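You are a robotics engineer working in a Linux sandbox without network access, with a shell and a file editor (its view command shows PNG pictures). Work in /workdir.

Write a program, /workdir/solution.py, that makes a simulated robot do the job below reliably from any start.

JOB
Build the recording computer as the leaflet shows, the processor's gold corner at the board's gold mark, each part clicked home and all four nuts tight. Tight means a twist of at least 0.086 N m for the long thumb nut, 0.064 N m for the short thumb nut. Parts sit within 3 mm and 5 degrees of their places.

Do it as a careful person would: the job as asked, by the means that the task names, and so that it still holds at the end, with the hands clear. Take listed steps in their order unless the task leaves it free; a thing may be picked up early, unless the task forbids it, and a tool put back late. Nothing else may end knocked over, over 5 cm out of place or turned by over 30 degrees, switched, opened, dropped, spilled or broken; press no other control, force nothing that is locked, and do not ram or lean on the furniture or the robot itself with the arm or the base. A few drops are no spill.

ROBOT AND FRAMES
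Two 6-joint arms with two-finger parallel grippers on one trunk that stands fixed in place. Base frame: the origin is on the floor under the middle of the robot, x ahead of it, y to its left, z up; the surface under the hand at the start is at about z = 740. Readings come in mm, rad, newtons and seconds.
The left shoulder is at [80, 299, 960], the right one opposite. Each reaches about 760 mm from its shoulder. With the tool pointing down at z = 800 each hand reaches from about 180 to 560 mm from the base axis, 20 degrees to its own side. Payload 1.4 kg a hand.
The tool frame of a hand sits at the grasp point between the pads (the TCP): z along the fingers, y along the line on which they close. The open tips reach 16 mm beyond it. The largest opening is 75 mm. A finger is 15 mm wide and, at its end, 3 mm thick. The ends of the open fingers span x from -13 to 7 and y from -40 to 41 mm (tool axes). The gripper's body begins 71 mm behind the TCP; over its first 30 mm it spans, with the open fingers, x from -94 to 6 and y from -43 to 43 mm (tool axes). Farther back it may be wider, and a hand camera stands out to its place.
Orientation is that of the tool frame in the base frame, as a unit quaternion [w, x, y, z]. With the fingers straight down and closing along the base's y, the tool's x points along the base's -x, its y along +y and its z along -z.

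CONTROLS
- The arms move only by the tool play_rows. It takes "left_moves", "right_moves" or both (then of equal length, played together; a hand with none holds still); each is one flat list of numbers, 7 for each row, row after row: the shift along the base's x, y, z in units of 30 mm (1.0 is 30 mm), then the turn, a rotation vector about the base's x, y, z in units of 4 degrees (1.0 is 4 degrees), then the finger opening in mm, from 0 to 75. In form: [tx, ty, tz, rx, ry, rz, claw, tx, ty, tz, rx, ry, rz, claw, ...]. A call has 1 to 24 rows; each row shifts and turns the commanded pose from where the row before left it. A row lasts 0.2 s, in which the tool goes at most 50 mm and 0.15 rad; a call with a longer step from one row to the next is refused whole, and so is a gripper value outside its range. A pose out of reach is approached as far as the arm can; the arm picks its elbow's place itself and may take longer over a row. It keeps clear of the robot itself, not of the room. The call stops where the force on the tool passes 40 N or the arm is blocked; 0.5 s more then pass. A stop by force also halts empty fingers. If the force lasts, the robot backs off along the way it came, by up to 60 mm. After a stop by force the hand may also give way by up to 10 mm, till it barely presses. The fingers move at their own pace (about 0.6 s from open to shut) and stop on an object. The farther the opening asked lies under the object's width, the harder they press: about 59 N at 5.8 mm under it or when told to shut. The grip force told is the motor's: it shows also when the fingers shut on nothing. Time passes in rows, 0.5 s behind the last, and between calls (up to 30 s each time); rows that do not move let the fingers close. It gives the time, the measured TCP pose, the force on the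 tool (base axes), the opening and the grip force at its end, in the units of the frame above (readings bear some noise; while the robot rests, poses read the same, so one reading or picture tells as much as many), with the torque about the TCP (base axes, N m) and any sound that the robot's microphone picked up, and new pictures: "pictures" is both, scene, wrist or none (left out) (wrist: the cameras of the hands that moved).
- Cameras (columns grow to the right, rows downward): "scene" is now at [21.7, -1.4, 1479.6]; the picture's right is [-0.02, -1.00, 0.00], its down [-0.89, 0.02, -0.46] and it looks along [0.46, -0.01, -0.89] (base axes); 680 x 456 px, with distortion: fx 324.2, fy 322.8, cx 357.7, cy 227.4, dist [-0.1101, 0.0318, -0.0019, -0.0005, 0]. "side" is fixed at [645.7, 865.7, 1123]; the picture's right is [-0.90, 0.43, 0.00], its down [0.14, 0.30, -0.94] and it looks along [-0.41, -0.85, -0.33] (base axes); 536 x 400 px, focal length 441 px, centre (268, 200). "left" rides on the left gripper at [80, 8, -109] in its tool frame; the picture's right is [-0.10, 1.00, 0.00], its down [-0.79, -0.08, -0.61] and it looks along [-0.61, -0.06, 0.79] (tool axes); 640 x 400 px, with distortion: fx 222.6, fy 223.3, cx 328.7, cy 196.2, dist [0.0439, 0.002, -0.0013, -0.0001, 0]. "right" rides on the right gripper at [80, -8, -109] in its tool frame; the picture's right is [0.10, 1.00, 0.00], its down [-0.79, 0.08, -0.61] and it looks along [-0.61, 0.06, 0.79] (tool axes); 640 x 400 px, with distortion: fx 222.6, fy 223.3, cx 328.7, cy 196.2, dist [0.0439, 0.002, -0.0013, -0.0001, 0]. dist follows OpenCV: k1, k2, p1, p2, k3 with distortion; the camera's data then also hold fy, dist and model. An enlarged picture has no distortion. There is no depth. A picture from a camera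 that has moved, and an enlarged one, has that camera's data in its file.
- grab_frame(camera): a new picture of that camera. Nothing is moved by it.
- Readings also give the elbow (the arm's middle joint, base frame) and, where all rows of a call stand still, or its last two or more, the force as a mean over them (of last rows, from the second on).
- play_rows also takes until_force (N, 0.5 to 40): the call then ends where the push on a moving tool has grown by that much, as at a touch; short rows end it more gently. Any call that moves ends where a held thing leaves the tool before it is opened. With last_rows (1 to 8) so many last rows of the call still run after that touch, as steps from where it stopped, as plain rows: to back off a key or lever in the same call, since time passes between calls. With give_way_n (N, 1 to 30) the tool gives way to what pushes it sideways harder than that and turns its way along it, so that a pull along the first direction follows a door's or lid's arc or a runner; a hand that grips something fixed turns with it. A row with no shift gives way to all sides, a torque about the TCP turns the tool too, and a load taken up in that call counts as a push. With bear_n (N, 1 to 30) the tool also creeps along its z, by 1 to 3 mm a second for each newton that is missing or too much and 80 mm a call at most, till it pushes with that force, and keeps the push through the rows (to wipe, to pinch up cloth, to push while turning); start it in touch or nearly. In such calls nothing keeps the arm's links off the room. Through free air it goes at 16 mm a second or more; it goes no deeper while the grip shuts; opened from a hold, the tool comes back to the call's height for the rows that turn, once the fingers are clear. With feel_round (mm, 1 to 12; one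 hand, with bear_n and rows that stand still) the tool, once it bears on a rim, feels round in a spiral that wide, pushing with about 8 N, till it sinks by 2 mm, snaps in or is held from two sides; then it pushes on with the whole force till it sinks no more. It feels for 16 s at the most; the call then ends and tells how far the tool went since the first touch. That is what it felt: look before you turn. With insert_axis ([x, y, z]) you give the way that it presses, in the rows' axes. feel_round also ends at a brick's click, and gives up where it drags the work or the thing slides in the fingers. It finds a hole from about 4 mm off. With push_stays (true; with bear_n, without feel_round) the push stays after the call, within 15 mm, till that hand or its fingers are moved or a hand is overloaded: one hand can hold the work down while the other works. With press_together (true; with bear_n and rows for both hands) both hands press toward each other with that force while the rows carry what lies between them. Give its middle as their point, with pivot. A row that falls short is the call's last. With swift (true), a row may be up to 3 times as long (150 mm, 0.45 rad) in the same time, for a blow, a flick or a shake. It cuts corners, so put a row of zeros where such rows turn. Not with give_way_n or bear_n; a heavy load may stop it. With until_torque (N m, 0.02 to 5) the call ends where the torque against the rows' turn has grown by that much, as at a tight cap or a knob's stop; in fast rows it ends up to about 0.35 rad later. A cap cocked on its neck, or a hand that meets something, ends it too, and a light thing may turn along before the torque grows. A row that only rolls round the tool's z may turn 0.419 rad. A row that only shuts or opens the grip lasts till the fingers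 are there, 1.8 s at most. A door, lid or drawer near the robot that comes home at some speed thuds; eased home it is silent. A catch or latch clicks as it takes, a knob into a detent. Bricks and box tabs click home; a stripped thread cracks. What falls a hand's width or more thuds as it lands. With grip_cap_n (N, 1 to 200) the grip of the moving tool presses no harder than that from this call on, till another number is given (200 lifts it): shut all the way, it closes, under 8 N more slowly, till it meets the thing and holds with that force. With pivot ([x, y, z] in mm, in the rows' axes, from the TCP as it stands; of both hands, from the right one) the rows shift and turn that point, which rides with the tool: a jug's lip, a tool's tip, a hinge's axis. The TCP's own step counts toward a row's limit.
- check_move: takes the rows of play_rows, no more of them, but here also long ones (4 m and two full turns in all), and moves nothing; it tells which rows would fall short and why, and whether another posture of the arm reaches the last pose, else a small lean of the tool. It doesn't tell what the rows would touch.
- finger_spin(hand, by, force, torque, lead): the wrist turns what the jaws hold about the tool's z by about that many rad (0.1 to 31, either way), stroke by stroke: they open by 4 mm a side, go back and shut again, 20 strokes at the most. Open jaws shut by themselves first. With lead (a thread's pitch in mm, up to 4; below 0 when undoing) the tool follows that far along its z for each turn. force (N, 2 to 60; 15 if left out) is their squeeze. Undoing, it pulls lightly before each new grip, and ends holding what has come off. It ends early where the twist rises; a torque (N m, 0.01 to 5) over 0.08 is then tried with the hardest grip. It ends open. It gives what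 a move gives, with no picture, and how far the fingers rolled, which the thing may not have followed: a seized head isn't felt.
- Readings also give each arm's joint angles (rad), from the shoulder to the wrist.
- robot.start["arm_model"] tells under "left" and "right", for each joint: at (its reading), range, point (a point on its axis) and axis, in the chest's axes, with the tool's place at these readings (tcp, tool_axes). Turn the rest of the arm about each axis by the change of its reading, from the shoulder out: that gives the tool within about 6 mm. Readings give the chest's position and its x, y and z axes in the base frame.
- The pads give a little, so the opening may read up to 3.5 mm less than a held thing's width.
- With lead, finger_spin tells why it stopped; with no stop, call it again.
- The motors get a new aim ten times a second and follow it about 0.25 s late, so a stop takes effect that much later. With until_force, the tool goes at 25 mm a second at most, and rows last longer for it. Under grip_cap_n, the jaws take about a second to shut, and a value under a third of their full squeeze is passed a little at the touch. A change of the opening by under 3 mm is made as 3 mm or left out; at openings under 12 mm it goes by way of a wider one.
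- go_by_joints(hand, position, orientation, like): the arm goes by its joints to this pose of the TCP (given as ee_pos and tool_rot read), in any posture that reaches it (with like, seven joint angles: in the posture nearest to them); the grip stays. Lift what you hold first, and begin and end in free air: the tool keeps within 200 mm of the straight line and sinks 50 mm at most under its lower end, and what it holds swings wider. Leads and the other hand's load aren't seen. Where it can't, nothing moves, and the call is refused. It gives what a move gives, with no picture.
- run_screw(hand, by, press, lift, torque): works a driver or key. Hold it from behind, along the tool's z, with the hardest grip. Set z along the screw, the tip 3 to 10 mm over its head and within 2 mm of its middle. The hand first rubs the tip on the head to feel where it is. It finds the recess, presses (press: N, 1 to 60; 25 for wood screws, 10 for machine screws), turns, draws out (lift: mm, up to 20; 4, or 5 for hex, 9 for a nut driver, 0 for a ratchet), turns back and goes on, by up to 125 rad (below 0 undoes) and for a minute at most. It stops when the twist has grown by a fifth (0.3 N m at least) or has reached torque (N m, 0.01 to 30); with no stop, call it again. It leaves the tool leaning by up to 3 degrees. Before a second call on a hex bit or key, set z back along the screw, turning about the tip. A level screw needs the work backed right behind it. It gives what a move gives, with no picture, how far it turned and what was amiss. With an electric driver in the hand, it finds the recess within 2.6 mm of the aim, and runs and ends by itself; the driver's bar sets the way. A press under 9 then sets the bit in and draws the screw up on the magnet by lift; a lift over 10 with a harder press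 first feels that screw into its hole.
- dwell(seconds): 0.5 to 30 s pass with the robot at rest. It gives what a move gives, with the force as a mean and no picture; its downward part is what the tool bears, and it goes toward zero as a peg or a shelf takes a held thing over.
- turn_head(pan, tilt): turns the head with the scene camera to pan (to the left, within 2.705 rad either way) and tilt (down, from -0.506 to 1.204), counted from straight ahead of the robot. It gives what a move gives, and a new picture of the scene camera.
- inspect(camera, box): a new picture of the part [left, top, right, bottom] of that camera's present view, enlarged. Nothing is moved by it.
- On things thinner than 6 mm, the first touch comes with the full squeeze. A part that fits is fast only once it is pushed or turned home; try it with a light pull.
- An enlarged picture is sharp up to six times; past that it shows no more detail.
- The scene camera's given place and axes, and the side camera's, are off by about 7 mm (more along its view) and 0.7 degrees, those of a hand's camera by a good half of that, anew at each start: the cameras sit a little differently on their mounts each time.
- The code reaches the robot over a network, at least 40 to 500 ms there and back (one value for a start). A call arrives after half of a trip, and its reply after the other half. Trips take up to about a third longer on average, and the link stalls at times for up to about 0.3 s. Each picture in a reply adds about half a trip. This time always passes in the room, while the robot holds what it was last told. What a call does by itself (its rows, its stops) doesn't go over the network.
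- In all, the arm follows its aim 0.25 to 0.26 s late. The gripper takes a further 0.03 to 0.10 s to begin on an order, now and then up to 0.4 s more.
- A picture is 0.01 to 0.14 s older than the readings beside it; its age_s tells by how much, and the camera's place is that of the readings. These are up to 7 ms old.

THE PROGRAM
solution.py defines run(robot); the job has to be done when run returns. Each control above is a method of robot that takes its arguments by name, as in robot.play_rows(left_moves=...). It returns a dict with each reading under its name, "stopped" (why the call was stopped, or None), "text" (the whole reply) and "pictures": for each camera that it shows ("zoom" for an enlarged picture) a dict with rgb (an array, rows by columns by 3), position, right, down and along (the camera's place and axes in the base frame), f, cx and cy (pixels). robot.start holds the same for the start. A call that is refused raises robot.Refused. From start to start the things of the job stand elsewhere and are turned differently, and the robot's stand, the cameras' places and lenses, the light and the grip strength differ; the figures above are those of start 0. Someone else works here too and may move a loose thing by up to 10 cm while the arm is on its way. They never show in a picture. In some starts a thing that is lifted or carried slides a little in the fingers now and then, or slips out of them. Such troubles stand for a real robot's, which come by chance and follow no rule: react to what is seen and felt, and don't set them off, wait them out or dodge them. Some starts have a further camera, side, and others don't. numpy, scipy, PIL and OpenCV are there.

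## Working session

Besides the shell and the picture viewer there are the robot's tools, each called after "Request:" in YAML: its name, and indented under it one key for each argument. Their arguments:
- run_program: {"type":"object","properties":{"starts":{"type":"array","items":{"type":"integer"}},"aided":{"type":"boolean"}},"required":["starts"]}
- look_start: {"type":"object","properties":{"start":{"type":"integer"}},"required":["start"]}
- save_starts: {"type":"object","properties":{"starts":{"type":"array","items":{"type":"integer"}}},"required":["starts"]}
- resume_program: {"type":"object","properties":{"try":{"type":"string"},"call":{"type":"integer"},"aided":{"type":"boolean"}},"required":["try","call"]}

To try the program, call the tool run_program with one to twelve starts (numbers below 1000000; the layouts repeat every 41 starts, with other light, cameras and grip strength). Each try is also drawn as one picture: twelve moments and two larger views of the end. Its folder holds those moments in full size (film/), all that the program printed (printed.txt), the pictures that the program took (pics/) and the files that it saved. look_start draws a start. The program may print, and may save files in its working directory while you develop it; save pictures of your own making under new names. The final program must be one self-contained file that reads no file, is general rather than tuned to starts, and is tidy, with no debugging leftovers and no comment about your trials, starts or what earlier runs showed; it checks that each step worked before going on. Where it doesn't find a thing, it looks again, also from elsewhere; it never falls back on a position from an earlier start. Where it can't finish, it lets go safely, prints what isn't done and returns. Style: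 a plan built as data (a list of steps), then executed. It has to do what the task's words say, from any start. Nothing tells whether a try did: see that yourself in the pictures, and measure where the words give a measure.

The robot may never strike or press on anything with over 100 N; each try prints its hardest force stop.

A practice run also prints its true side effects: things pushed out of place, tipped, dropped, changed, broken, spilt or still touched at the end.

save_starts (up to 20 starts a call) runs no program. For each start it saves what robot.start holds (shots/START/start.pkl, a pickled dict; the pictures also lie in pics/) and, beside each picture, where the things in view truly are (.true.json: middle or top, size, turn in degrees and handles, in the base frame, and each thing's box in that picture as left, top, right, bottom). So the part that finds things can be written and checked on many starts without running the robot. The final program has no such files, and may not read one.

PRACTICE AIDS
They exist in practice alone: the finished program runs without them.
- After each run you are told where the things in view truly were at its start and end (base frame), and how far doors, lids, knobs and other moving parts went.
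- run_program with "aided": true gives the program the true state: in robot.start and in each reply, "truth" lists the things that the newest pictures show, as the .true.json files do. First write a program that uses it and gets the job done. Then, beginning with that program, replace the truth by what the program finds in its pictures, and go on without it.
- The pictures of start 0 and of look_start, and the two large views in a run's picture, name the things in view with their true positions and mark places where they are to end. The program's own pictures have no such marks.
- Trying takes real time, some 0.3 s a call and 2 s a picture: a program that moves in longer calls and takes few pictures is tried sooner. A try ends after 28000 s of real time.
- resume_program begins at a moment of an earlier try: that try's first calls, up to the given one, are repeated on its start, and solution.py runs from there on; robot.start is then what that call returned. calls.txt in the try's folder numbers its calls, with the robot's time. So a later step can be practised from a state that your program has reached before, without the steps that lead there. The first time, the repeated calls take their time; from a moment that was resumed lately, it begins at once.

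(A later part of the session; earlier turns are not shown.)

```bash
cd /workdir && cat src/a_geometry.py src/e_arm.py
```

```text
import functools
import itertools
import math
from collections import Counter
from dataclasses import dataclass

import cv2
import numpy as np
from scipy.sparse.csgraph import dijkstra
from scipy.spatial import ConvexHull
from scipy.spatial.transform import Rotation

TABLE = 740.0
HANDS = {"left": -1, "right": 1}
X, Y, Z = np.eye(3)
PI = np.pi
rad = np.radians
norm = np.linalg.norm
from devlog import LOG, SHOT, ST, MARK, RESUME  # dev


class Trouble(Exception):
    """A move or a step did not work as planned."""


class Astray(Trouble):
    """Something is not where it was taken to be."""


# ---------------------------------------------------------------- poses (4 x 4, mm)

def shift(x=0.0, y=0.0, z=0.0):
    T = np.eye(4)
    T[:3, 3] = x, y, z
    return T


def turn(vector):
    T = np.eye(4)
    T[:3, :3] = cv2.Rodrigues(np.array(vector, float))[0]
    return T


def turn_of(T):
    return Rotation.from_matrix(T[:3, :3]).as_rotvec()


def at(T, point):
    """The pose T, moved to a point."""
    T = T.copy()
    T[:3, 3] = point
    return T


def axes(x, y, z, point=(0, 0, 0)):
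    T = shift(*point)
    T[:3, :3] = np.array([x, y, z], float).T
    return T


def inv(T):
    return axes(*T[:3, :3], -T[:3, 3] @ T[:3, :3])


def apply(T, points):
    return np.asarray(points, float) @ T[:3, :3].T + T[:3, 3]


def nudged(T, step):
    """T turned about its own origin by step[:3] and shifted by step[3:], in the outer axes."""
    return at(turn(step[:3]) @ T, T[:3, 3] + step[3:])


def about(point, T):
    """The move T, made about a point."""
    return shift(*point) @ T @ shift(*-np.asarray(point))


def step_to(A, B):
    return np.r_[turn_of(B @ inv(A)), B[:3, 3] - A[:3, 3]]


def apart(A, B):
    """Distance in mm and angle in degrees between two poses."""
    step = step_to(A, B)
    return norm(step[3:]), np.degrees(norm(step[:3]))


def unit(v):
    return v / np.maximum(norm(v, axis=-1, keepdims=True), 1e-9)


def yaw_of(T):
    return np.arctan2(T[1, 0], T[0, 0])


def flat(x, y, yaw, z=TABLE):
    return shift(x, y, z) @ turn(Z * yaw)


def downward(yaw, tilt=0.0, point=(0, 0, 0)):
    """A tool that points down, tipped forward by a tilt."""
    return at(turn(Z * yaw) @ turn(Y * (PI - tilt)), point)


def swing(a, b):
    """The least turn that takes direction a to direction b."""
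    return turn(unit(np.cross(a, b)) * np.arccos(np.clip(unit(a) @ unit(b), -1, 1)))


# ---------------------------------------------------------------- shapes

class Shape:
    """Convex solids for sight and clearance, edges for fitting, and coloured spots for telling things apart.

    A row of edges holds a point, a direction, a weight by length for searching, and a more even one for fitting.
    """

    def __init__(self, spacing=2.5):
        self.spacing = spacing
        self.solids = []
        self.corners = []
        self.rollers = []
        self.wire = np.zeros((0, 3))
        self.edges = np.zeros((0, 8))
        self.spots = {}

    def _along(self, a, b, least=1):
        count = max(least, int(round(norm(b - a) / self.spacing)))
        return a + np.outer((np.arange(count) + 0.5) / count, b - a)

    def line(self, a, b, weight=1.0):
        a, b = np.array(a, float), np.array(b, float)
        if weight:
            length = norm(b - a)
            points = self._along(a, b, min(4, math.ceil(length)))
            weights = weight * np.array([length / self.spacing, 4 * min(length, length ** 0.4 * 2) ** 0.7]) / len(points)
            self.edges = np.vstack([self.edges, [np.r_[p, unit(b - a), weights] for p in points]])
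        return self

    def loop(self, corners, weight=1.0):
        for a, b in zip(corners, np.roll(corners, 1, axis=0)):
            self.line(a, b, weight)
        return self

    def rect(self, xs, ys, z, weight=1.0):
        return self.loop([(xs[i], ys[j], z) for i, j in ((0, 0), (1, 0), (1, 1), (0, 1))], weight)

    def ring(self, x, y, z, radius, weight=1.0):
        count = max(12, int(2 * PI * radius / self.spacing))
        a = np.arange(count) * 2 * PI / count
        points = np.c_[x + radius * np.cos(a), y + radius * np.sin(a), np.full(count, z)]
        tangents = np.c_[-np.sin(a), np.cos(a), 0 * a]
        if weight:
            weights = np.tile([weight, weight * 20 * radius ** 0.4 / count], (count, 1))
            self.edges = np.vstack([self.edges, np.c_[points, tangents, weights]])
        return self

    def solid(self, corners):
        corners = np.array(corners, float)
        hull = ConvexHull(corners)
        middle = corners.mean(0)
        self.solids.append((np.unique(hull.equations.round(5), axis=0), middle, norm(corners - middle, axis=1).max()))
        self.corners.append(corners)
        wire = [corners[hull.vertices]]
        for face, others, plane in zip(hull.simplices, hull.neighbors, hull.equations):
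            for k, other in enumerate(others):
                a, b = np.delete(face, k)
                if tuple(plane) < tuple(hull.equations[other]) and plane[:3] @ hull.equations[other][:3] < 0.99:
                    wire.append(self._along(corners[a], corners[b]))
        self.wire = np.vstack([self.wire] + wire)
        return self

    def box(self, xs, ys, zs, top=1.0, sides=1.0, foot=1.0):
        """A box; top, sides and foot weigh its edges in a fit."""
        self.solid(list(itertools.product(xs, ys, zs)))
        self.rect(xs, ys, zs[1], top).rect(xs, ys, zs[0], foot)
        for x, y in itertools.product(xs, ys):
            self.line((x, y, zs[0]), (x, y, zs[1]), sides)
        return self

    def rod(self, x, y, radius, zs, top=1.0, sides=1.0, foot=1.0):
        a = np.arange(8) * PI / 4
        self.solid([(x + radius * np.cos(t), y + radius * np.sin(t), z) for t in a for z in zs])
        self.ring(x, y, zs[1], radius, top).ring(x, y, zs[0], radius, foot)
        if sides:
            self.rollers.append((self._along(np.array([x, y, zs[0]]), np.array([x, y, zs[1]])), radius, sides))
        return self

    def paint(self, colour, xs, ys, zs, count=5):
        grid = [np.linspace(*span, count) if np.ndim(span) else [span] for span in (xs, ys, zs)]
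        return self.dots(colour, list(itertools.product(*grid)))

    def dots(self, colour, points):
        self.spots[colour] = np.vstack([self.spots.get(colour, np.zeros((0, 3))), points])
        return self

    def outline(self, eye):
        """Edge points, their directions and weights as seen from an eye, with the flanks of rods."""
        rows = [self.edges]
        for axis, radius, weight in self.rollers:
            aside = unit(np.cross(Z, eye - axis[0])) * radius
            rows += [np.c_[axis + s * aside, np.tile(np.r_[Z, weight, weight * 5 / len(axis) ** 0.6], (len(axis), 1))] for s in (1, -1)]
        return np.vstack(rows)

    def hides(self, eye, points, margin=-0.1):
        """Which points lie behind or in the shape, grown by a margin, as seen from an eye."""
        hidden = np.zeros(len(points), bool)
        length = norm(points - eye, axis=1)
        ways = (points - eye) / np.maximum(length, 1e-6)[:, None]
        for planes, middle, size in self.solids:
            depth = np.clip(ways @ (middle - eye), 0, length)
            near = np.flatnonzero(~hidden & (norm(eye + ways * depth[:, None] - middle, axis=1) < size + 2 * abs(margin)))
            if len(near):
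                rate = ways[near] @ planes[:, :3].T
                rate[abs(rate) < 1e-9] = 1e-9
                meet = (margin - planes[:, :3] @ eye - planes[:, 3]) / rate
                enter = np.where(rate < 0, meet, 0).max(1)
                leave = np.where(rate > 0, meet, np.inf).min(1)
                hidden[near] = (enter < leave) & (enter < length[near] - 0.2)
        return hidden

    def distance(self, points, enough):
        """The least distance from points to the shape, exact only below `enough`."""
        least = enough
        for planes, middle, size in self.solids:
            near = points[((points - middle) ** 2).sum(1) < (size + max(least, 0)) ** 2]
            if len(near):
                least = min(least, (near @ planes[:, :3].T + planes[:, 3]).max(1).min())
        return least

    def ball(self):
        if not hasattr(self, "_ball"):
            middle = (self.wire.max(0) + self.wire.min(0)) / 2
            self._ball = middle, norm(self.wire - middle, axis=1).max()
        return self._ball


def hidden(bodies, eye, points, margin=-0.1):
    """Which points are hidden by any of the bodies, given as (shape, pose)."""
    result = np.zeros(len(points), bool)
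    for shape, T in bodies:
        back = inv(T)
        result |= shape.hides(apply(back, eye), apply(back, points), margin)
    return result


def clearance(movers, bodies, enough=12.0):
    """The least gap between two lists of bodies, exact only below `enough`."""
    least = enough
    for (a, A), (b, B) in itertools.product(movers, bodies):
        (middle_a, size_a), (middle_b, size_b) = a.ball(), b.ball()
        if norm(apply(A, middle_a) - apply(B, middle_b)) < size_a + size_b + least:
            T = inv(B) @ A
            least = b.distance(apply(T, a.wire), least)
            least = a.distance(apply(inv(T), b.wire), least)
    return least
from d_finding import *


# ---------------------------------------------------------------- kinematics

UPPER_ARM, FOREARM, ELBOW_BEND, WRIST = 264.0, 252.24, 0.2402, 74.0
WRIST_TO_TOOL = np.array([44.0, 0.0, 166.3])
LOWEST = np.array([-2.583, -1.535, 0.035, -1.535, 0.035, -2.059])
HIGHEST = np.array([3.019, 2.059, 3.054, 1.535, 3.106, 2.059])
GIVE = rad([0.14, 0.14, 0.27, 3.7, 3.7, 3.7])       # how far a joint yields to 1 N m
TRAIL = np.r_[rad([3] * 3), [20] * 3]               # the most that a command is corrected


def joint_places(side, q):
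    """Shoulder, elbow and the two wrist points."""
    angles = np.array([q[1], q[1] + q[2] - ELBOW_BEND, q[1] + q[2] + q[3]])
    lengths = np.array([UPPER_ARM, FOREARM, WRIST])
    out, up = (np.r_[0, np.cumsum(lengths * part(angles))] for part in (np.sin, np.cos))
    return np.c_[60 + (20 + out) * np.cos(q[0]), side * ((20 + out) * np.sin(q[0]) - 300), 960 + up]


def tool_pose(side, q):
    T = turn(Z * side * q[0]) @ turn(Y * (q[1] + q[2] + q[3])) @ turn(X * side * (q[4] - PI / 2)) @ turn(Z * side * q[5])
    return at(T, joint_places(side, q)[3] + T[:3, :3] @ WRIST_TO_TOOL)


def joints_for(side, T):
    """The joint angles for tool poses, and the room (rad) that is left to the nearest limit; negative if out of reach."""
    x, y, z = np.moveaxis(T[..., :3, 3] - T[..., :3, :3] @ WRIST_TO_TOOL - (60, -300 * side, 960), -1, 0)
    yaw = np.arctan2(y, x)
    c, s = np.cos(yaw)[..., None], np.sin(yaw)[..., None]
    ahead, aside = c * T[..., 0, :3] + s * T[..., 1, :3], c * T[..., 1, :3] - s * T[..., 0, :3]
    pitch = np.arctan2(ahead[..., 2], T[..., 2, 2]) % (2 * PI)
    out, up = np.hypot(x, y) - 20 - WRIST * np.sin(pitch), z - WRIST * np.cos(pitch)
    cosine = (out * out + up * up - UPPER_ARM ** 2 - FOREARM ** 2) / (2 * UPPER_ARM * FOREARM)
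    bend = np.arccos(np.clip(cosine, -1, 1))
    lift = np.arctan2(out, up) - np.arctan2(FOREARM * np.sin(bend), UPPER_ARM + FOREARM * np.cos(bend))
    q = np.stack([side * yaw, lift, bend + ELBOW_BEND, pitch - lift - bend - ELBOW_BEND,
                  PI / 2 - side * np.arcsin(np.clip(aside[..., 2], -1, 1)), side * np.arctan2(aside[..., 0], aside[..., 1])], -1)
    return q, np.minimum(room_of(q), 5 * (0.995 - cosine))


def room_of(q):
    """How far joint angles are from the limits and from the wrist's singular poses."""
    return np.minimum(np.minimum(q - LOWEST, HIGHEST - q).min(-1), 1.2 - abs(q[..., 4] - PI / 2))


def gravity(side, q):
    """The torque (N m) of the arm's own weight at each joint."""
    places, T = joint_places(side, q), tool_pose(side, q)
    centres = np.vstack([(places[:3] + places[1:]) / 2, places[3], apply(T, (-42, 0, -95))])
    weights = 0.00981 * np.array([1.47, 0.98, 0.47, 0.4, 0.9])
    pitch = np.array([-side * np.sin(q[0]), np.cos(q[0]), 0])
    hinges = [pitch, pitch, pitch, side * np.cross(pitch, unit(places[3] - places[2])), side * T[:3, 2]]
    levers = [weights[k:] @ (centres[k:] - places[min(k, 3)]) for k in range(5)]
    return np.r_[0, (np.cross(levers, -Z) * hinges).sum(1)]


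class Calibration:
    """A Kalman filter on how the true pose of a tool differs from the pose that is read.

    Its state holds six values each for the arm's base, the joints' offsets, their sag, their play, the tool,
    and a rest in each joint that is forgotten as the arm moves on.
    """
    MEAN = np.r_[np.zeros(12), rad([0, 0.03, 0.08, 0.5, 0.7, 0.5]), rad([0.1] * 6), np.zeros(12)]
    SPREAD = np.r_[rad([1] * 3), [9] * 3, rad([2.5] * 6), rad([0.01, 0.03, 0.06, 0.3, 0.3, 0.1]), rad([0.08] * 6),
                   rad([0.5] * 3), [1.5] * 3, rad([0.12] * 6)]

    def __init__(self, side, q):
        self.side = side
        self.q = q
        self.heading = np.zeros(6)
        self.state = self.MEAN.copy()
        self.cover = np.diag(self.SPREAD ** 2)

    def slip(self, q, state, heading):
        """True joint angles less those read."""
        offset, sag, play, _, rest = state[6:].reshape(5, 6)
        load = gravity(self.side, q)
        lean = np.tanh(load / 0.08)
        return offset + sag * load + play * (lean - (1 - abs(lean)) * heading) + rest

    def true_pose(self, state=None, q=None):
        """The true pose of the tool when these joint angles are read."""
        state, q = self.state if state is None else state, self.q if q is None else q
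        middle = tool_pose(self.side, q + self.slip(q, state, self.heading))
        return nudged(np.eye(4), state[:6]) @ middle @ nudged(np.eye(4), state[24:30])

    def bare_joints(self, T):
        return joints_for(self.side, inv(nudged(np.eye(4), self.state[:6])) @ T @ inv(nudged(np.eye(4), self.state[24:30])))

    def joints(self, T):
        """The joint angles that are read when the tool truly is at T."""
        q = self.bare_joints(T)[0]
        return q - self.slip(q, self.state, self.heading)

    def room(self, T):
        """The room that the joints have left when the tool truly is at these poses."""
        bare = self.bare_joints(T)[0]
        q = bare - self.state[6:12] - self.state[12:18] * (0, 8, 5.5, 0, 0, 0)
        wrist = T[..., :3, 3] - T[..., :3, :3] @ WRIST_TO_TOOL
        bend = np.minimum(q[..., 2], bare[..., 2]) - ELBOW_BEND
        return np.minimum(np.minimum(room_of(q), 0.7 * (bend - 0.15)), (wrist[..., 0] - 100) / 400)

    def moved(self, q):
        change, self.q = q - self.q, q
        self.heading = np.clip(self.heading + change / 0.004, -1, 1)
        keep = np.r_[np.ones(30), np.full(6, np.exp(-norm(change) / 0.8))]
        self.state *= keep
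        self.cover = self.cover * np.outer(keep, keep) + np.diag((1 - keep ** 2) * self.SPREAD ** 2)

    def slopes(self, state, mount):
        here = self.true_pose(state) @ mount
        steps = np.diag(1e-3 * self.SPREAD)
        return np.array([step_to(here, self.true_pose(state + step) @ mount) for step in steps]).T / steps.diagonal()

    def observe(self, mount, seen, cover):
        """Takes in where a point of the hand was seen; False if that is too unlikely."""
        state = self.state
        for _ in range(2):
            J = self.slopes(state, mount)
            miss = step_to(self.true_pose(state) @ mount, seen) + J @ (state - self.state)
            total = J @ self.cover @ J.T + cover
            gain = np.linalg.solve(total, J @ self.cover).T
            state = self.state + gain @ miss
        if miss @ np.linalg.solve(total, miss) > 150:
            return False
        self.state, self.cover = state, self.cover - gain @ total @ gain.T
        return True


# ---------------------------------------------------------------- an arm

def between(A, B, mm, angle):
    """Poses on the straight way from A to B, in steps no longer than given."""
    step = step_to(A, B)
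    count = max(1, math.ceil(norm(step[3:]) / mm), math.ceil(norm(step[:3]) / angle))
    return [nudged(A, step * k / count) for k in range(1, count + 1)]


class Arm:
    """One arm, moved and read in true poses."""

    def __init__(self, rig, hand):
        self.rig = rig
        self.hand = hand
        self.side = HANDS[hand]
        self.command = self.reading
        self.trail = np.zeros(6)
        self.opening = 75.0
        self.lens = rig.lenses[hand]
        self.mount = inv(self.reading) @ self.lens.pose
        self.calibration = Calibration(self.side, joints_for(self.side, self.reading)[0])
        self.held = None
        self.hold = None            # the held thing's pose in the tool's frame
        self.grasped = None         # the hold as it was taken, how far (mm) that may be off, and the opening then

    def read(self, name):
        return np.array(self.rig.readings[f"{self.hand}_{name}"], float)

    @property
    def reading(self):
        return at(turn(Rotation.from_quat(np.roll(self.read("tool_rot"), -1)).as_rotvec()), self.read("ee_pos"))

    @property
    def width(self):
        return float(self.read("grip_width"))

    @property
    def pose(self):
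        return self.calibration.true_pose()

    def bodies(self, T, opening=None):
        """The hand and the forearm with the tool at a pose."""
        opening = max(self.opening, self.width) if opening is None else opening
        _, elbow, wrist, _ = joint_places(self.side, self.calibration.bare_joints(T)[0])
        return hand_bodies(T, opening) + [(FOREARM_SHAPE, at(swing(Z, elbow - wrist), wrist))]

    def update(self):
        self.calibration.moved(joints_for(self.side, self.reading)[0])
        if self.held:
            self.held.pose = self.pose @ self.hold

    def play(self, commands, opening=None, **options):
        """Plays one row for each commanded pose. Gives the last reply."""
        self.opening = self.opening if opening is None else float(np.clip(opening, 0, 75))
        commands = [T for A, B in zip([self.command] + commands, commands) for T in between(A, B, 48, 0.147)]
        for first in range(0, len(commands), 24):
            rows = []
            for T in commands[first:first + 24]:
                step, self.command = step_to(self.command, T), T
                rows += [*step[3:] / 30, *step[:3] / rad(4), self.opening]
            reply = self.rig.call("play_rows", **{self.hand + "_moves": [float(v) for v in rows]}, **options)
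            if reply["stopped"]:
                self.command = self.reading
                break
        return reply

    def command_for(self, T, force):
        """The command under which the tool truly is at a pose while its fingertips push with a force."""
        q = self.calibration.joints(T)
        if np.any(force):
            tips = np.array([apply(tool_pose(self.side, q + step), 12 * Z) for step in 1e-3 * np.eye(7, 6)])
            q = q + GIVE * ((tips[:6] - tips[6]) @ force)
        return nudged(tool_pose(self.side, q), self.trail)

    def follow(self, poses, opening=None, force=0, **options):
        """Goes through true poses, a row for each."""
        return self.play([self.command_for(T, force) for T in poses], opening, **options)

    def go(self, T, pace=12.0, opening=None, **options):
        """Goes straight to a pose at so many mm a row."""
        return self.follow(between(self.pose, T, pace, pace / 250), opening, **options)

    def settle(self, T, mm=0.7, tries=5):
        """Corrects the command until the tool rests at a pose."""
        for _ in range(tries):
            miss = step_to(self.pose, T)
            if norm(miss[3:]) < mm and norm(miss[:3]) < mm / 80:
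                break
            self.trail = np.clip(self.trail + 0.7 * miss, -TRAIL, TRAIL)
            self.follow([T])

    def grip(self, opening, force=200):
        return self.play([self.command], opening, grip_cap_n=force)

    def has_hold(self):
        """Whether the held thing is still between the pads."""
        return abs(self.width - self.grasped[2]) < max(1.5, 0.1 * self.grasped[2]) and self.width > 0.2 * self.grasped[2]

    def picture(self, box, tool=None):
        """An enlarged picture by the hand's camera, with the tool at its own pose unless one is given."""
        shot, tool = self.rig.inspect(self.hand, box), self.pose if tool is None else tool
        return Picture(shot["rgb"], shot["f"], (shot["cx"], shot["cy"]), tool @ self.mount, finger_bodies(tool, self.width))

    def close_up(self, points, tool=None):
        tool = self.pose if tool is None else tool
        return self.picture(self.lens.box(apply(inv(tool @ self.mount), points), 4), tool)

    def find_mount(self):
        """Finds the camera's place on the hand from the outline of the fingers."""
        views = []
        for opening in (40, 75):
            self.grip(opening)
            picture = self.picture(self.lens.box(apply(inv(self.mount), [(0, -52, 0), (0, 52, 0)]), 0))
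            picture.pose, picture.screens = self.mount, []
            views.append((finger_outline(self.width), picture))
        tries = []
        for x, y in itertools.product((-8, -4, 0, 4, 8), (-6, -2, 2, 6)):
            T, total = shift(x, y), 0.0
            for reaches, (shape, picture) in zip(((3, 1.5), (1.5,), (1.5,)), views + views[:1]):
                T, share, _ = fit(shape, T, [picture], [], spread(0.4, 5), reaches, np.eye(4))
                total += share
            tries.append((total, T))
        total, T = max(tries, key=lambda entry: entry[0])
        prior, guess = spread(0.25, 5), np.eye(4)
        for shape, picture in views:
            T, share, prior = fit(shape, T, [picture], [], prior, (0.8, 0.5), guess)
            guess = T
        self.mount = inv(T) @ self.mount
        return share


class Lens:
    """Where points fall in the plain view of a camera."""

    def __init__(self, shot):
        self.pose = camera_pose(shot)
        self.size = np.array(shot["rgb"].shape[1::-1])
        self.matrix = np.array([[shot["f"], 0, shot["cx"]], [0, shot.get("fy", shot["f"]), shot["cy"]], [0, 0, 1]])
        self.dist = np.array(shot.get("dist", np.zeros(5)), float)

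    def pixels(self, points):
        """Pixels of points that are given in the camera's own frame."""
        points = np.array(points, float)
        points[:, 2] = np.maximum(points[:, 2], norm(points[:, :2], axis=1) / 1.8 + 1)
        return cv2.projectPoints(points, np.zeros(3), np.zeros(3), self.matrix, self.dist)[0][:, 0]

    def box(self, points, margin):
        """The smallest box, shaped like the whole view, that shows these points."""
        pixels = np.clip(self.pixels(points), 0, self.size)
        half = self.size * np.clip(((np.ptp(pixels, axis=0) + 2 * margin) / self.size).max(), 1 / 6, 1) / 2
        middle = np.clip((pixels.min(0) + pixels.max(0)) / 2, half, self.size - half)
        return [int(round(v)) for v in np.r_[middle - half, middle + half]]


class Rig:
    """The robot's controls, its newest readings and its two arms."""

    def __init__(self, robot):
        self.robot = robot
        self.readings = {key: value for key, value in robot.start.items() if key != "pictures"}
        self.lenses = {name: Lens(shot) for name, shot in robot.start["pictures"].items()}
        self.arms = [Arm(self, hand) for hand in HANDS]
        self.sounds = ""

    def ask(self, control, **arguments):
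        try:
            reply = getattr(self.robot, control)(**arguments)
        except self.robot.Refused as refusal:
            raise Trouble(f"{control} was refused: {refusal}") from refusal
        self.sounds += "".join(line for line in reply["text"].splitlines() if line.startswith("heard"))
        return reply

    def call(self, control, **arguments):
        reply = self.ask(control, **arguments)
        self.readings.update({key: value for key, value in reply.items() if key != "pictures"})
        for arm in self.arms:
            arm.update()
        return reply

    def inspect(self, camera, box):
        return self.ask("inspect", camera=camera, box=box)["pictures"]["zoom"]
```

```bash
cd /workdir && cat src/h_skills.py src/i_job.py
```

```text
from g_planning import *

CALIBRATION_VIEWS = [(0.5, 0, (330, 330, 950)), (-0.5, 0.3, (420, 400, 930)), (1.2, 0, (360, 200, 930)), (0.5, 0, (330, 330, 950))]
SEARCH_SPOTS = [(175, y) for y in (-330, -150, -500, 330, 500, 100)] + list(itertools.product((380, 590), (-400, 400, 0)))
PITCH = 0.7         # mm that a nut sinks in a turn
FIRM = 27.0         # N with which a part is pushed home


# ---------------------------------------------------------------- what the hands can do

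class Worker:
    """Moves, takes, seats and tightens, and checks each of these."""

    def __init__(self, robot, kinds):
        self.rig = Rig(robot)
        self.bench = Bench(self.rig, kinds)
        self.spoiled = []           # arms and tool poses with which something went wrong in the present step
        self.attempt = None         # the arm and tool pose that are being tried

    # moving

    @staticmethod
    def parking(arm):
        return downward(-0.3 * arm.side, 0, (200, -560 * arm.side, 1000))

    def other(self, arm):
        return self.rig.arms[arm is self.rig.arms[0]]

    def check(self, arm, reply, target=None):
        """Makes sure that a move has kept the held thing and has arrived."""
        if arm.held and not arm.has_hold():
            raise Astray(f"the {arm.held.kind.name} has left the hand")
        if target is not None and (reply["stopped"] or np.dot(apart(arm.pose, target), (1, 3)) > 18):
            raise Trouble(f"the {arm.hand} arm did not get there: {reply['stopped']}")

    def move(self, arm, target, pace=8.0, mm=None):
        """A short, straight move; it ends within so many mm if these are given."""
        self.check(arm, arm.go(target, pace), target)
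        if mm:
            arm.settle(target, mm)

    def travel(self, arm, target, opening=None, alone=True):
        """Goes to a pose on a way clear of all things; the other arm makes room first."""
        other = self.other(arm)
        if alone and not other.held:
            self.park(other)
        arm.command, arm.trail = arm.reading, np.zeros(6)
        arm.opening = arm.opening if opening is None else opening
        way = find_way(arm, target, self.bench.bodies(arm.held) + other.bodies(other.pose))
        LOG(" travel", arm.hand, len(way), target[:3, 3], "tilt %.0f" % np.degrees(np.arccos(np.clip(-target[2, 2], -1, 1))))
        self.check(arm, arm.play([tool_pose(arm.side, q) for q in way]), target)

    def park(self, arm):
        if apart(arm.pose, self.parking(arm))[0] > 45:
            self.travel(arm, self.parking(arm), alone=False)

    # looking

    def prepare(self):
        """Clears the head's view, surveys the table and teaches each arm where it truly is."""
        for arm in self.rig.arms:
            arm.go(self.parking(arm), 36)
        self.bench.survey()
        for arm in self.rig.arms:
            for count, (yaw, tilt, (x, y, z)) in enumerate(CALIBRATION_VIEWS):
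                self.travel(arm, downward(yaw * arm.side, tilt, (x, -y * arm.side, z)))
                if not count:
                    arm.find_mount()
                self.bench.look(arm)
        self.search()

    def survey(self):
        for arm in self.rig.arms:
            self.park(arm)
        self.bench.survey()

    def view(self, point):
        """Takes a hand's camera to a point. Gives the arm and its picture."""
        found = viewpoint(self.bench, np.array(point, float))
        if not found:
            return None, None
        self.travel(*found, 75)
        return found[0], self.bench.look(found[0])

    def search(self):
        """Looks with the hands' cameras for the parts that the head has not found."""
        for spot in SEARCH_SPOTS:
            picture = self.bench.missing() and self.view((*spot, TABLE))[1]
            if picture:
                self.bench.things += Finder(picture, self.bench.bodies(), self.bench.ghosts).parts(self.bench.missing())
                SHOT(picture, self.bench.bodies(), "search")

    def sight(self, arm, thing, mm):
        """Finds a resting thing precisely with a hand's camera, and gives its pose."""
        picture = self.bench.look(arm)
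        if not self.bench.sight(arm, thing, mm):
            found = self.bench.seek(picture, thing)
            trouble = Trouble if found and norm(found.middle - thing.middle) < 15 else Astray
            raise trouble(f"the {thing.kind.name} is not as it was seen")
        return thing.pose

    # taking and putting

    def take(self, thing, stance, grasp, planner):
        """Takes a thing, from its rest or from the other hand, with the tool at a pose in the thing's frame."""
        arm, giver, pose = stance.arm, self.bench.holder(), thing.pose
        self.attempt = arm, stance.tool
        self.travel(arm, stance.away(1.5 * HOVER if giver else HOVER) @ pose @ grasp, opening_for(stance.grasp, 6 if giver else 4))
        for mm, doubt in ((14, 5), (0, 1.5)):
            pose = self.bench.sight_held(arm, giver, pose, doubt) if giver else self.sight(arm, thing, doubt)
            actual = Stance(arm, stance.grasp, pose, grasp @ inv(stance.grasp.pose))
            if not giver and (arm.calibration.room(actual.tool) < 0 or np.isinf(planner.tightness(actual, least=-1))):
                raise Trouble(f"the {thing.kind.name} needs another grasp")
            self.move(arm, stance.away(mm) @ actual.tool, 6, 0.7 + mm / 20)
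        arm.grip(0)
        LOG(" grip", arm.hand, arm.width, stance.grasp.width, "F", arm.read("force"), ST(pose @ grasp, arm.pose))
        if not -3.8 < arm.width - stance.grasp.width < 1.5:
            self.let_go(arm, opening_for(stance.grasp), stance.away(HOVER))
            raise Astray(f"the {thing.kind.name} was not caught")
        centred = shift(z=-12) @ inv(grasp)
        arm.hold = shift(z=12) @ nudged(centred, step_to(centred, shift(z=-12) @ inv(arm.pose) @ pose) * (0, 1, 0, 1, 0, 1))
        arm.held, arm.grasped = thing, (arm.hold, 1.0 if giver or thing.rest.mm > 2 else 0.15, arm.width)
        if giver:
            self.let_go(giver, min(giver.width + 12, 75), shift(*-1.5 * HOVER * giver.pose[:3, 2]))
            self.park(giver)
        else:
            self.move(arm, stance.away(HOVER) @ arm.pose)
        self.check(arm, None)
        self.bench.check_hold(arm, [arm.close_up(thing.surround(8))])

    def let_go(self, arm, opening, retreat):
        """Opens the fingers and makes a move away."""
        arm.held = None
        arm.grip(opening)
        self.move(arm, retreat @ arm.pose)

    def put_down(self, arm, place):
        """Sets the held thing down on the table, turned as in a pose."""
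        thing = arm.held
        place = shift(z=TABLE - apply(place, thing.kind.shape.wire)[:, 2].min()) @ place
        self.attempt = arm, place @ inv(arm.hold)
        self.travel(arm, shift(z=HOVER) @ place @ inv(arm.hold))
        self.bench.look(arm)
        self.bench.check_hold(arm, [arm.close_up(thing.surround(8))])
        self.move(arm, shift(z=4) @ place @ inv(arm.hold), 8, 1.0)
        self.check(arm, arm.go(shift(z=-0.5) @ place @ inv(arm.hold), 1.5, until_force=12))
        self.let_go(arm, min(arm.width + 9, 75), shift(z=HOVER))
        thing.eye = thing.middle + Z
        thing.rest = min((rest for rest in thing.kind.rests if rest.height == 0), key=lambda rest: place[2, :3] @ rest.down,
                         default=thing.rest)
        thing.pose = thing.settled()

    def lay_aside(self, arm):
        """Puts the held thing down wherever that can be done."""
        thing = arm.held
        obstacles = self.bench.bodies(thing) + SURROUNDINGS
        for tilt, yaw, spot in itertools.product((0, 0.3, 0.6), (0, 0.8, -0.8), free_spots(self.bench, thing)):
            place = downward(yaw, tilt, (*spot, 0)) @ arm.hold
            place = shift(z=TABLE - apply(place, thing.kind.shape.wire)[:, 2].min()) @ place
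            tool = place @ inv(arm.hold)
            if arm.calibration.room(tool) > 0.1 and clearance(arm.bodies(tool, 75), obstacles, 1) > 0:
                return self.put_down(arm, place)
        raise Trouble(f"there is no room for the {thing.kind.name}")

    def choose(self, step):
        """The part for a step, its planner and the stances by which it gets to its seat."""
        holder, seat = self.bench.holder(), self.bench.frame.pose @ step.seat
        things = [holder.held] if holder else [t for t in self.bench.things if t.kind is step.kind and t.seat is None]
        if not things:
            self.search()
            raise (Astray if step.kind in self.bench.missing() else Trouble)(f"no {step.kind.name} was in sight")
        best = np.inf, None
        for thing in sorted(things, key=lambda thing: norm(thing.middle - seat[:3, 3])):
            planner = Planner(self.bench, thing, seat, step.rise, self.spoiled)
            cost, stances = planner.route(holder) if best[0] > 2.5 else (np.inf, None)
            best = (cost, (thing, planner, stances)) if cost < best[0] else best
        LOG("route %.1f" % best[0], best[1] and [s.arm.hand[0] + "a" * s.in_air + "%.0f" % np.degrees(np.arccos(np.clip(-s.tool[2, 2], -1, 1))) for s in best[1][2]])
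        if best[1]:
            return best[1]
        if holder:
            self.lay_aside(holder)
        else:
            arm, _ = self.view(things[0].middle)
            if arm:
                self.sight(arm, things[0], 5)
        raise Trouble(f"the {step.kind.name} cannot be brought to its place as it lies")

    def fetch(self, step):
        """Gets the part for a step into the hand that will seat it. Gives that arm and the part's pose in the frame."""
        thing, planner, stances = self.choose(step)
        frame, planned = self.bench.frame.pose, thing.pose
        for take, put in zip(stances[::2], stances[1::2]):
            grasp = inv(planned) @ take.tool
            if take.arm.held is not thing:
                self.take(thing, take, grasp, planner)
            planned = put.tool @ inv(grasp)
            self.attempt = put.arm, put.tool
            if put is stances[-1]:
                return put.arm, inv(frame) @ planned
            if put.in_air:
                self.travel(put.arm, planned @ inv(put.arm.hold))
            else:
                self.put_down(put.arm, planned)
                thing.pose = planned = put.place
                thing.rest = min((rest for rest in thing.kind.rests if rest.height == 0), key=lambda rest: planned[2, :3] @ rest.down)

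    # seating

    def align(self, arm, seat, rise):
        """Brings the held part just over its seat. Gives the seat's pose as that arm sees it."""
        thing = arm.held
        foot = thing.kind.shape.wire
        self.bench.follow_frame()
        self.travel(arm, shift(z=rise + HOVER) @ self.bench.frame.pose @ seat @ inv(arm.hold))
        for count, height in enumerate((rise + 9,) + 4 * (rise + 2,)):
            pictures, frame = self.bench.views(arm, np.vstack([thing.surround(6), thing.surround(2, self.bench.frame.pose @ seat)]))
            self.bench.check_hold(arm, pictures)
            target = shift(z=height) @ frame @ seat
            miss = norm((apply(thing.pose, foot) - apply(target, foot)) * (1, 1, 0.4), axis=1).max()
            LOG("  miss %.2f" % miss, ST(target, thing.pose))
            if count > 1 and miss < 0.6:
                break
            if arm.calibration.room(target @ inv(arm.hold)) < 0:
                raise Trouble(f"the {thing.kind.name} has turned in the hand")
            self.move(arm, target @ inv(arm.hold), 6, 0.45)
        return frame @ seat

    def lower(self, arm, goal, step):
        """Lowers the held part into its seat, feeling round where it meets a rim; True if it got down."""
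        level = goal @ inv(arm.hold)
        for radius in (step.play, 1.6, 2.8):
            if radius == step.play:
                self.check(arm, arm.go(level, 2, until_force=12))
            if radius:
                rim = shift(z=max(arm.pose[2, 3] - level[2, 3], 0)) @ level
                spiral = [radius * min(k / 12, 1, (24 - k) / 4) * np.array([np.cos(0.8 * k), np.sin(0.8 * k)]) for k in range(1, 25)]
                self.check(arm, arm.follow([shift(*offset) @ rim for offset in spiral], force=-5 * Z))
                self.check(arm, arm.go(level, 2, until_force=12))
            height = arm.pose[2, 3] - level[2, 3]
            LOG(" lower", radius, "h %.1f" % height, "F", arm.read("force"), ST(level, arm.pose), self.rig.sounds)
            if height < (3.5 if step.clicks else 1.5):
                return True
        return False

    def press(self, arm, goal, most):
        """Pushes the held part straight down ever harder, till it clicks or so many newtons bear on it."""
        level, force = goal @ inv(arm.hold), np.zeros(3)
        level = shift(z=max(arm.pose[2, 3] - level[2, 3] - 1, 0)) @ level
        for _ in range(16):
            felt, clicked = arm.read("force"), "snap" in self.rig.sounds
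            force += np.r_[0.5 * (felt - np.clip(felt, -3, 3))[:2], -3.5]
            reply = arm.follow([level], force=force)
            LOG("  press", force, arm.read("force"), ST(goal @ inv(arm.hold), arm.pose), self.rig.sounds, reply["stopped"])
            if clicked or reply["stopped"] or min(felt[2], arm.read("force")[2]) > most:
                break
        level = shift(z=0.5) @ goal @ inv(arm.hold) if "snap" in self.rig.sounds else level
        self.check(arm, arm.play([arm.command_for(level, force * share * (not reply["stopped"])) for share in (0.7, 0.4, 0.15, 0)]))

    def fit(self, step):
        """Fetches a part and seats it; a nut is only put on its stud."""
        arm, seat = self.fetch(step)
        thing, rested = arm.held, shift(z=step.thread)
        for tries in range(3):
            goal = rested @ self.align(arm, seat, step.rise)
            self.rig.sounds = ""
            down = self.lower(arm, goal, step)
            if down and not step.thread:
                self.press(arm, goal, FIRM if step.clicks else 0.6 * FIRM)
            if "snap" in self.rig.sounds or down and not step.clicks:
                break
            self.move(arm, shift(z=step.rise + 12) @ goal @ inv(arm.hold), 4)
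            arm.grasped = arm.hold, 1.0, arm.grasped[2]
        else:
            raise Trouble(f"the {thing.kind.name} does not go home")
        self.let_go(arm, min(arm.grasped[2] + 8, 75), shift(z=HOVER))
        thing.seat, thing.pose = rested @ seat, self.bench.frame.pose @ rested @ seat
        self.bench.follow_frame()
        self.confirm(arm, thing, step)

    def confirm(self, arm, thing, step):
        """Checks by eye that a part that has been let go sits in its seat; if not, it counts as loose again."""
        off = self.bench.measure(arm, thing, thing.seat, 1.5, 1.5)
        if off is None:
            self.bench.things.remove(thing)
            raise Astray(f"the {thing.kind.name} is not in its seat")
        lean = np.degrees(np.arccos(min(off[2, 2], 1)))
        if norm(off[:2, 3]) > 2 + step.clicks or abs(off[2, 3]) > (3 if step.clicks or step.thread else 1.3) or lean > 4:
            thing.pose, thing.seat, thing.eye = thing.pose @ off, None, thing.middle + Z
            thing.rest = Rest(-Z, thing.pose[2, 3] - TABLE, 2, 2.5)
            raise Trouble(f"the {thing.kind.name} sits askew")

    # screwing

    def stroke(self, arm, poses, axis, squeeze):
        """Turns a nut once through the poses and comes back with open fingers. Gives the twist at the end in N m."""
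        arm.grip(0, squeeze)
        if not 15 < arm.width < 21.5:
            self.let_go(arm, 28, shift(z=HOVER))
            raise Astray("the nut is not between the fingers")
        self.check(arm, arm.follow(poses[1:]), poses[-1])
        twist = arm.read("wrist_torque")[2] + np.cross(arm.pose[:3, 3] - axis, arm.read("force"))[2] / 1000
        LOG("  stroke %.2f" % twist, "F", arm.read("force"), arm.width, ST(poses[-1], arm.pose), self.rig.sounds)
        arm.grip(28)
        self.check(arm, arm.follow(poses[-2::-1]), poses[0])
        return twist

    def tighten(self, step):
        """Screws a nut down till the fingers slip on it, and checks that it has sunk onto its seat."""
        nut = next((thing for thing in self.bench.things if thing.kind is step.kind and thing.seat is not None
                    and apart(thing.seat, step.seat)[0] < 12), None)
        if not nut:
            self.fit(step)
            return self.tighten(step)
        self.bench.follow_frame()
        frame, seat = self.bench.frame.pose, step.seat
        found = Planner(self.bench, nut, frame @ seat, 0, self.spoiled).stroke()
        if not found:
            raise Trouble("there is no room to turn the nut")
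        (stance, span), height = found, nut.seat[2, 3] - seat[2, 3]
        arm, self.attempt = stance.arm, (stance.arm, stance.tool)
        arc = [inv(frame) @ about((frame @ seat)[:3, 3], turn(Z * -a)) @ stance.tool
               for a in np.linspace(0, span, math.ceil(span / 0.14) + 1)]
        LOG("strokes", arm.hand, round(np.degrees(span)), height)
        for tool in (arc[-1], arc[len(arc) // 2], arc[0]):
            self.travel(arm, shift(z=HOVER) @ frame @ tool, 28)
            self.bench.look(arm)
        for _ in range(3):
            frame = self.bench.views(arm, nut.surround(15))[1]
            self.move(arm, frame @ arc[0], 6, 1.0)
            arm.trail = np.zeros(6)
            turns, twists = 0.0, []
            while turns < max(height, 0) / PITCH + 2.5 and sum(twist > 0.005 * step.squeeze for twist in twists[-3:]) < 2:
                twists.append(self.stroke(arm, [frame @ tool for tool in arc], (frame @ seat)[:3, 3], step.squeeze))
                turns += span / (2 * PI)
            self.move(arm, shift(z=HOVER) @ arm.pose)
            self.bench.follow_frame()
            nut.seat = shift(z=max(height - turns * PITCH, 0) / 2) @ seat
            nut.pose = self.bench.frame.pose @ nut.seat
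            off = self.bench.measure(arm, nut, seat, 0.3, (0.2, 0.2, 2.5))
            if off is None:
                self.bench.things.remove(nut)
                raise Astray("the nut has left its stud")
            height, nut.seat = off[2, 3], shift(z=off[2, 3]) @ seat
            if height < 1.0 and max(twists[-3:]) > 0.005 * step.squeeze:
                return
        raise Trouble("the nut does not get tight")

    # coming back from trouble

    def recover(self, trouble):
        """Brings hands and knowledge into a state from which a step can be tried again."""
        self.spoiled += [self.attempt] if self.attempt else []
        self.attempt = None
        for arm in self.rig.arms:
            if arm.held and not arm.has_hold():
                self.bench.things.remove(arm.held)
                arm.held = None
            if not arm.held and arm.opening == 0:
                arm.grip(arm.width + 10)
        if isinstance(trouble, Astray):
            self.survey()
from h_skills import *


# ---------------------------------------------------------------- the plan

@dataclass(eq=False)
class Step:
    name: str
    skill: callable
    kind: Kind
    seat: np.ndarray            # the part's final pose in the frame
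    rise: float                 # mm over its seat at which it first meets something
    clicks: bool = False
    play: float = 0.0           # mm by which it is always jiggled, as its seat has no lead-in
    thread: float = 0.0         # mm by which it is screwed down
    squeeze: float = 0.0        # N of the grip that turns it; the fingers slip at about 0.007 N m for each


PLAN = [
    Step("seat the processor", Worker.fit, PROCESSOR, shift(0, 50, 31.4), 3, play=1.5),
    Step("seat the heat sink", Worker.fit, HEAT_SINK, shift(0, 50, 36.6), 17),
    *(Step(f"screw on long nut {n}", Worker.tighten, LONG_NUT, shift(x, y, 43.3), 14, thread=4.8, squeeze=30)
      for n, (x, y) in enumerate(STUDS, 1)),
    Step("click in the fan", Worker.fit, FAN, shift(0, 50, 73), 5, True),
    *(Step(f"click in memory stick {n}", Worker.fit, MEMORY, shift(x, y, 26.5), 6, True)
      for n, (x, y) in enumerate(MEMORY_SLOTS, 1)),
    Step("click in the chip cooler", Worker.fit, CHIP_COOLER, shift(82, -82, 26.4), 5, True),
    Step("click in the graphics card", Worker.fit, GRAPHICS, shift(*POSTS[0], 29), 11, True),
    Step("click in the sound card", Worker.fit, SOUND, shift(*POSTS[1], 29), 11, True),
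    *(Step(f"screw on short nut {n}", Worker.tighten, SHORT_NUT, shift(x, y, 92), 10, thread=4.8, squeeze=26)
      for n, (x, y) in enumerate(POSTS, 1)),
    *(Step(f"click in drive {n}", Worker.fit, DRIVE, shift(x, y, 13) @ turn(Z * PI), 20, True)
      for n, (x, y) in enumerate(BAYS, 1)),
]
TRIES = 8


def carry_out(worker, step):
    """Does a step, and tries it again in another way when it goes wrong."""
    worker.spoiled, last = [], None
    for _ in range(TRIES):
        try:
            if last:
                worker.recover(last)
            return step.skill(worker, step)
        except Trouble as trouble:
            LOG("TROUBLE", type(trouble).__name__, trouble)
            last = trouble
    raise last


def withdraw(worker):
    """Puts down what is held and takes the hands clear."""
    for arm in sorted(worker.rig.arms, key=lambda arm: not arm.held):
        try:
            if arm.held and arm.has_hold():
                worker.lay_aside(arm)
            worker.park(arm)
        except Trouble as trouble:
            print(f"The {arm.hand} arm stays where it is: {trouble}.")


def run(robot):
    worker, left = Worker(robot, [step.kind for step in PLAN]), list(PLAN)
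    worker, left = RESUME(worker, left)  # dev
    try:
        if len(left) == len(PLAN) and not worker.bench.frame:  # dev
            worker.prepare()  # dev
        # final: worker.prepare()
        while left:
            MARK((worker, len(left)), left[0].name)
            carry_out(worker, left[0])
            left.pop(0)
    except Trouble as trouble:
        print(f"Given up: {trouble}. Not done: {', '.join(step.name for step in left)}.")
    withdraw(worker)
    if not left:
        print("The computer is built.")
```

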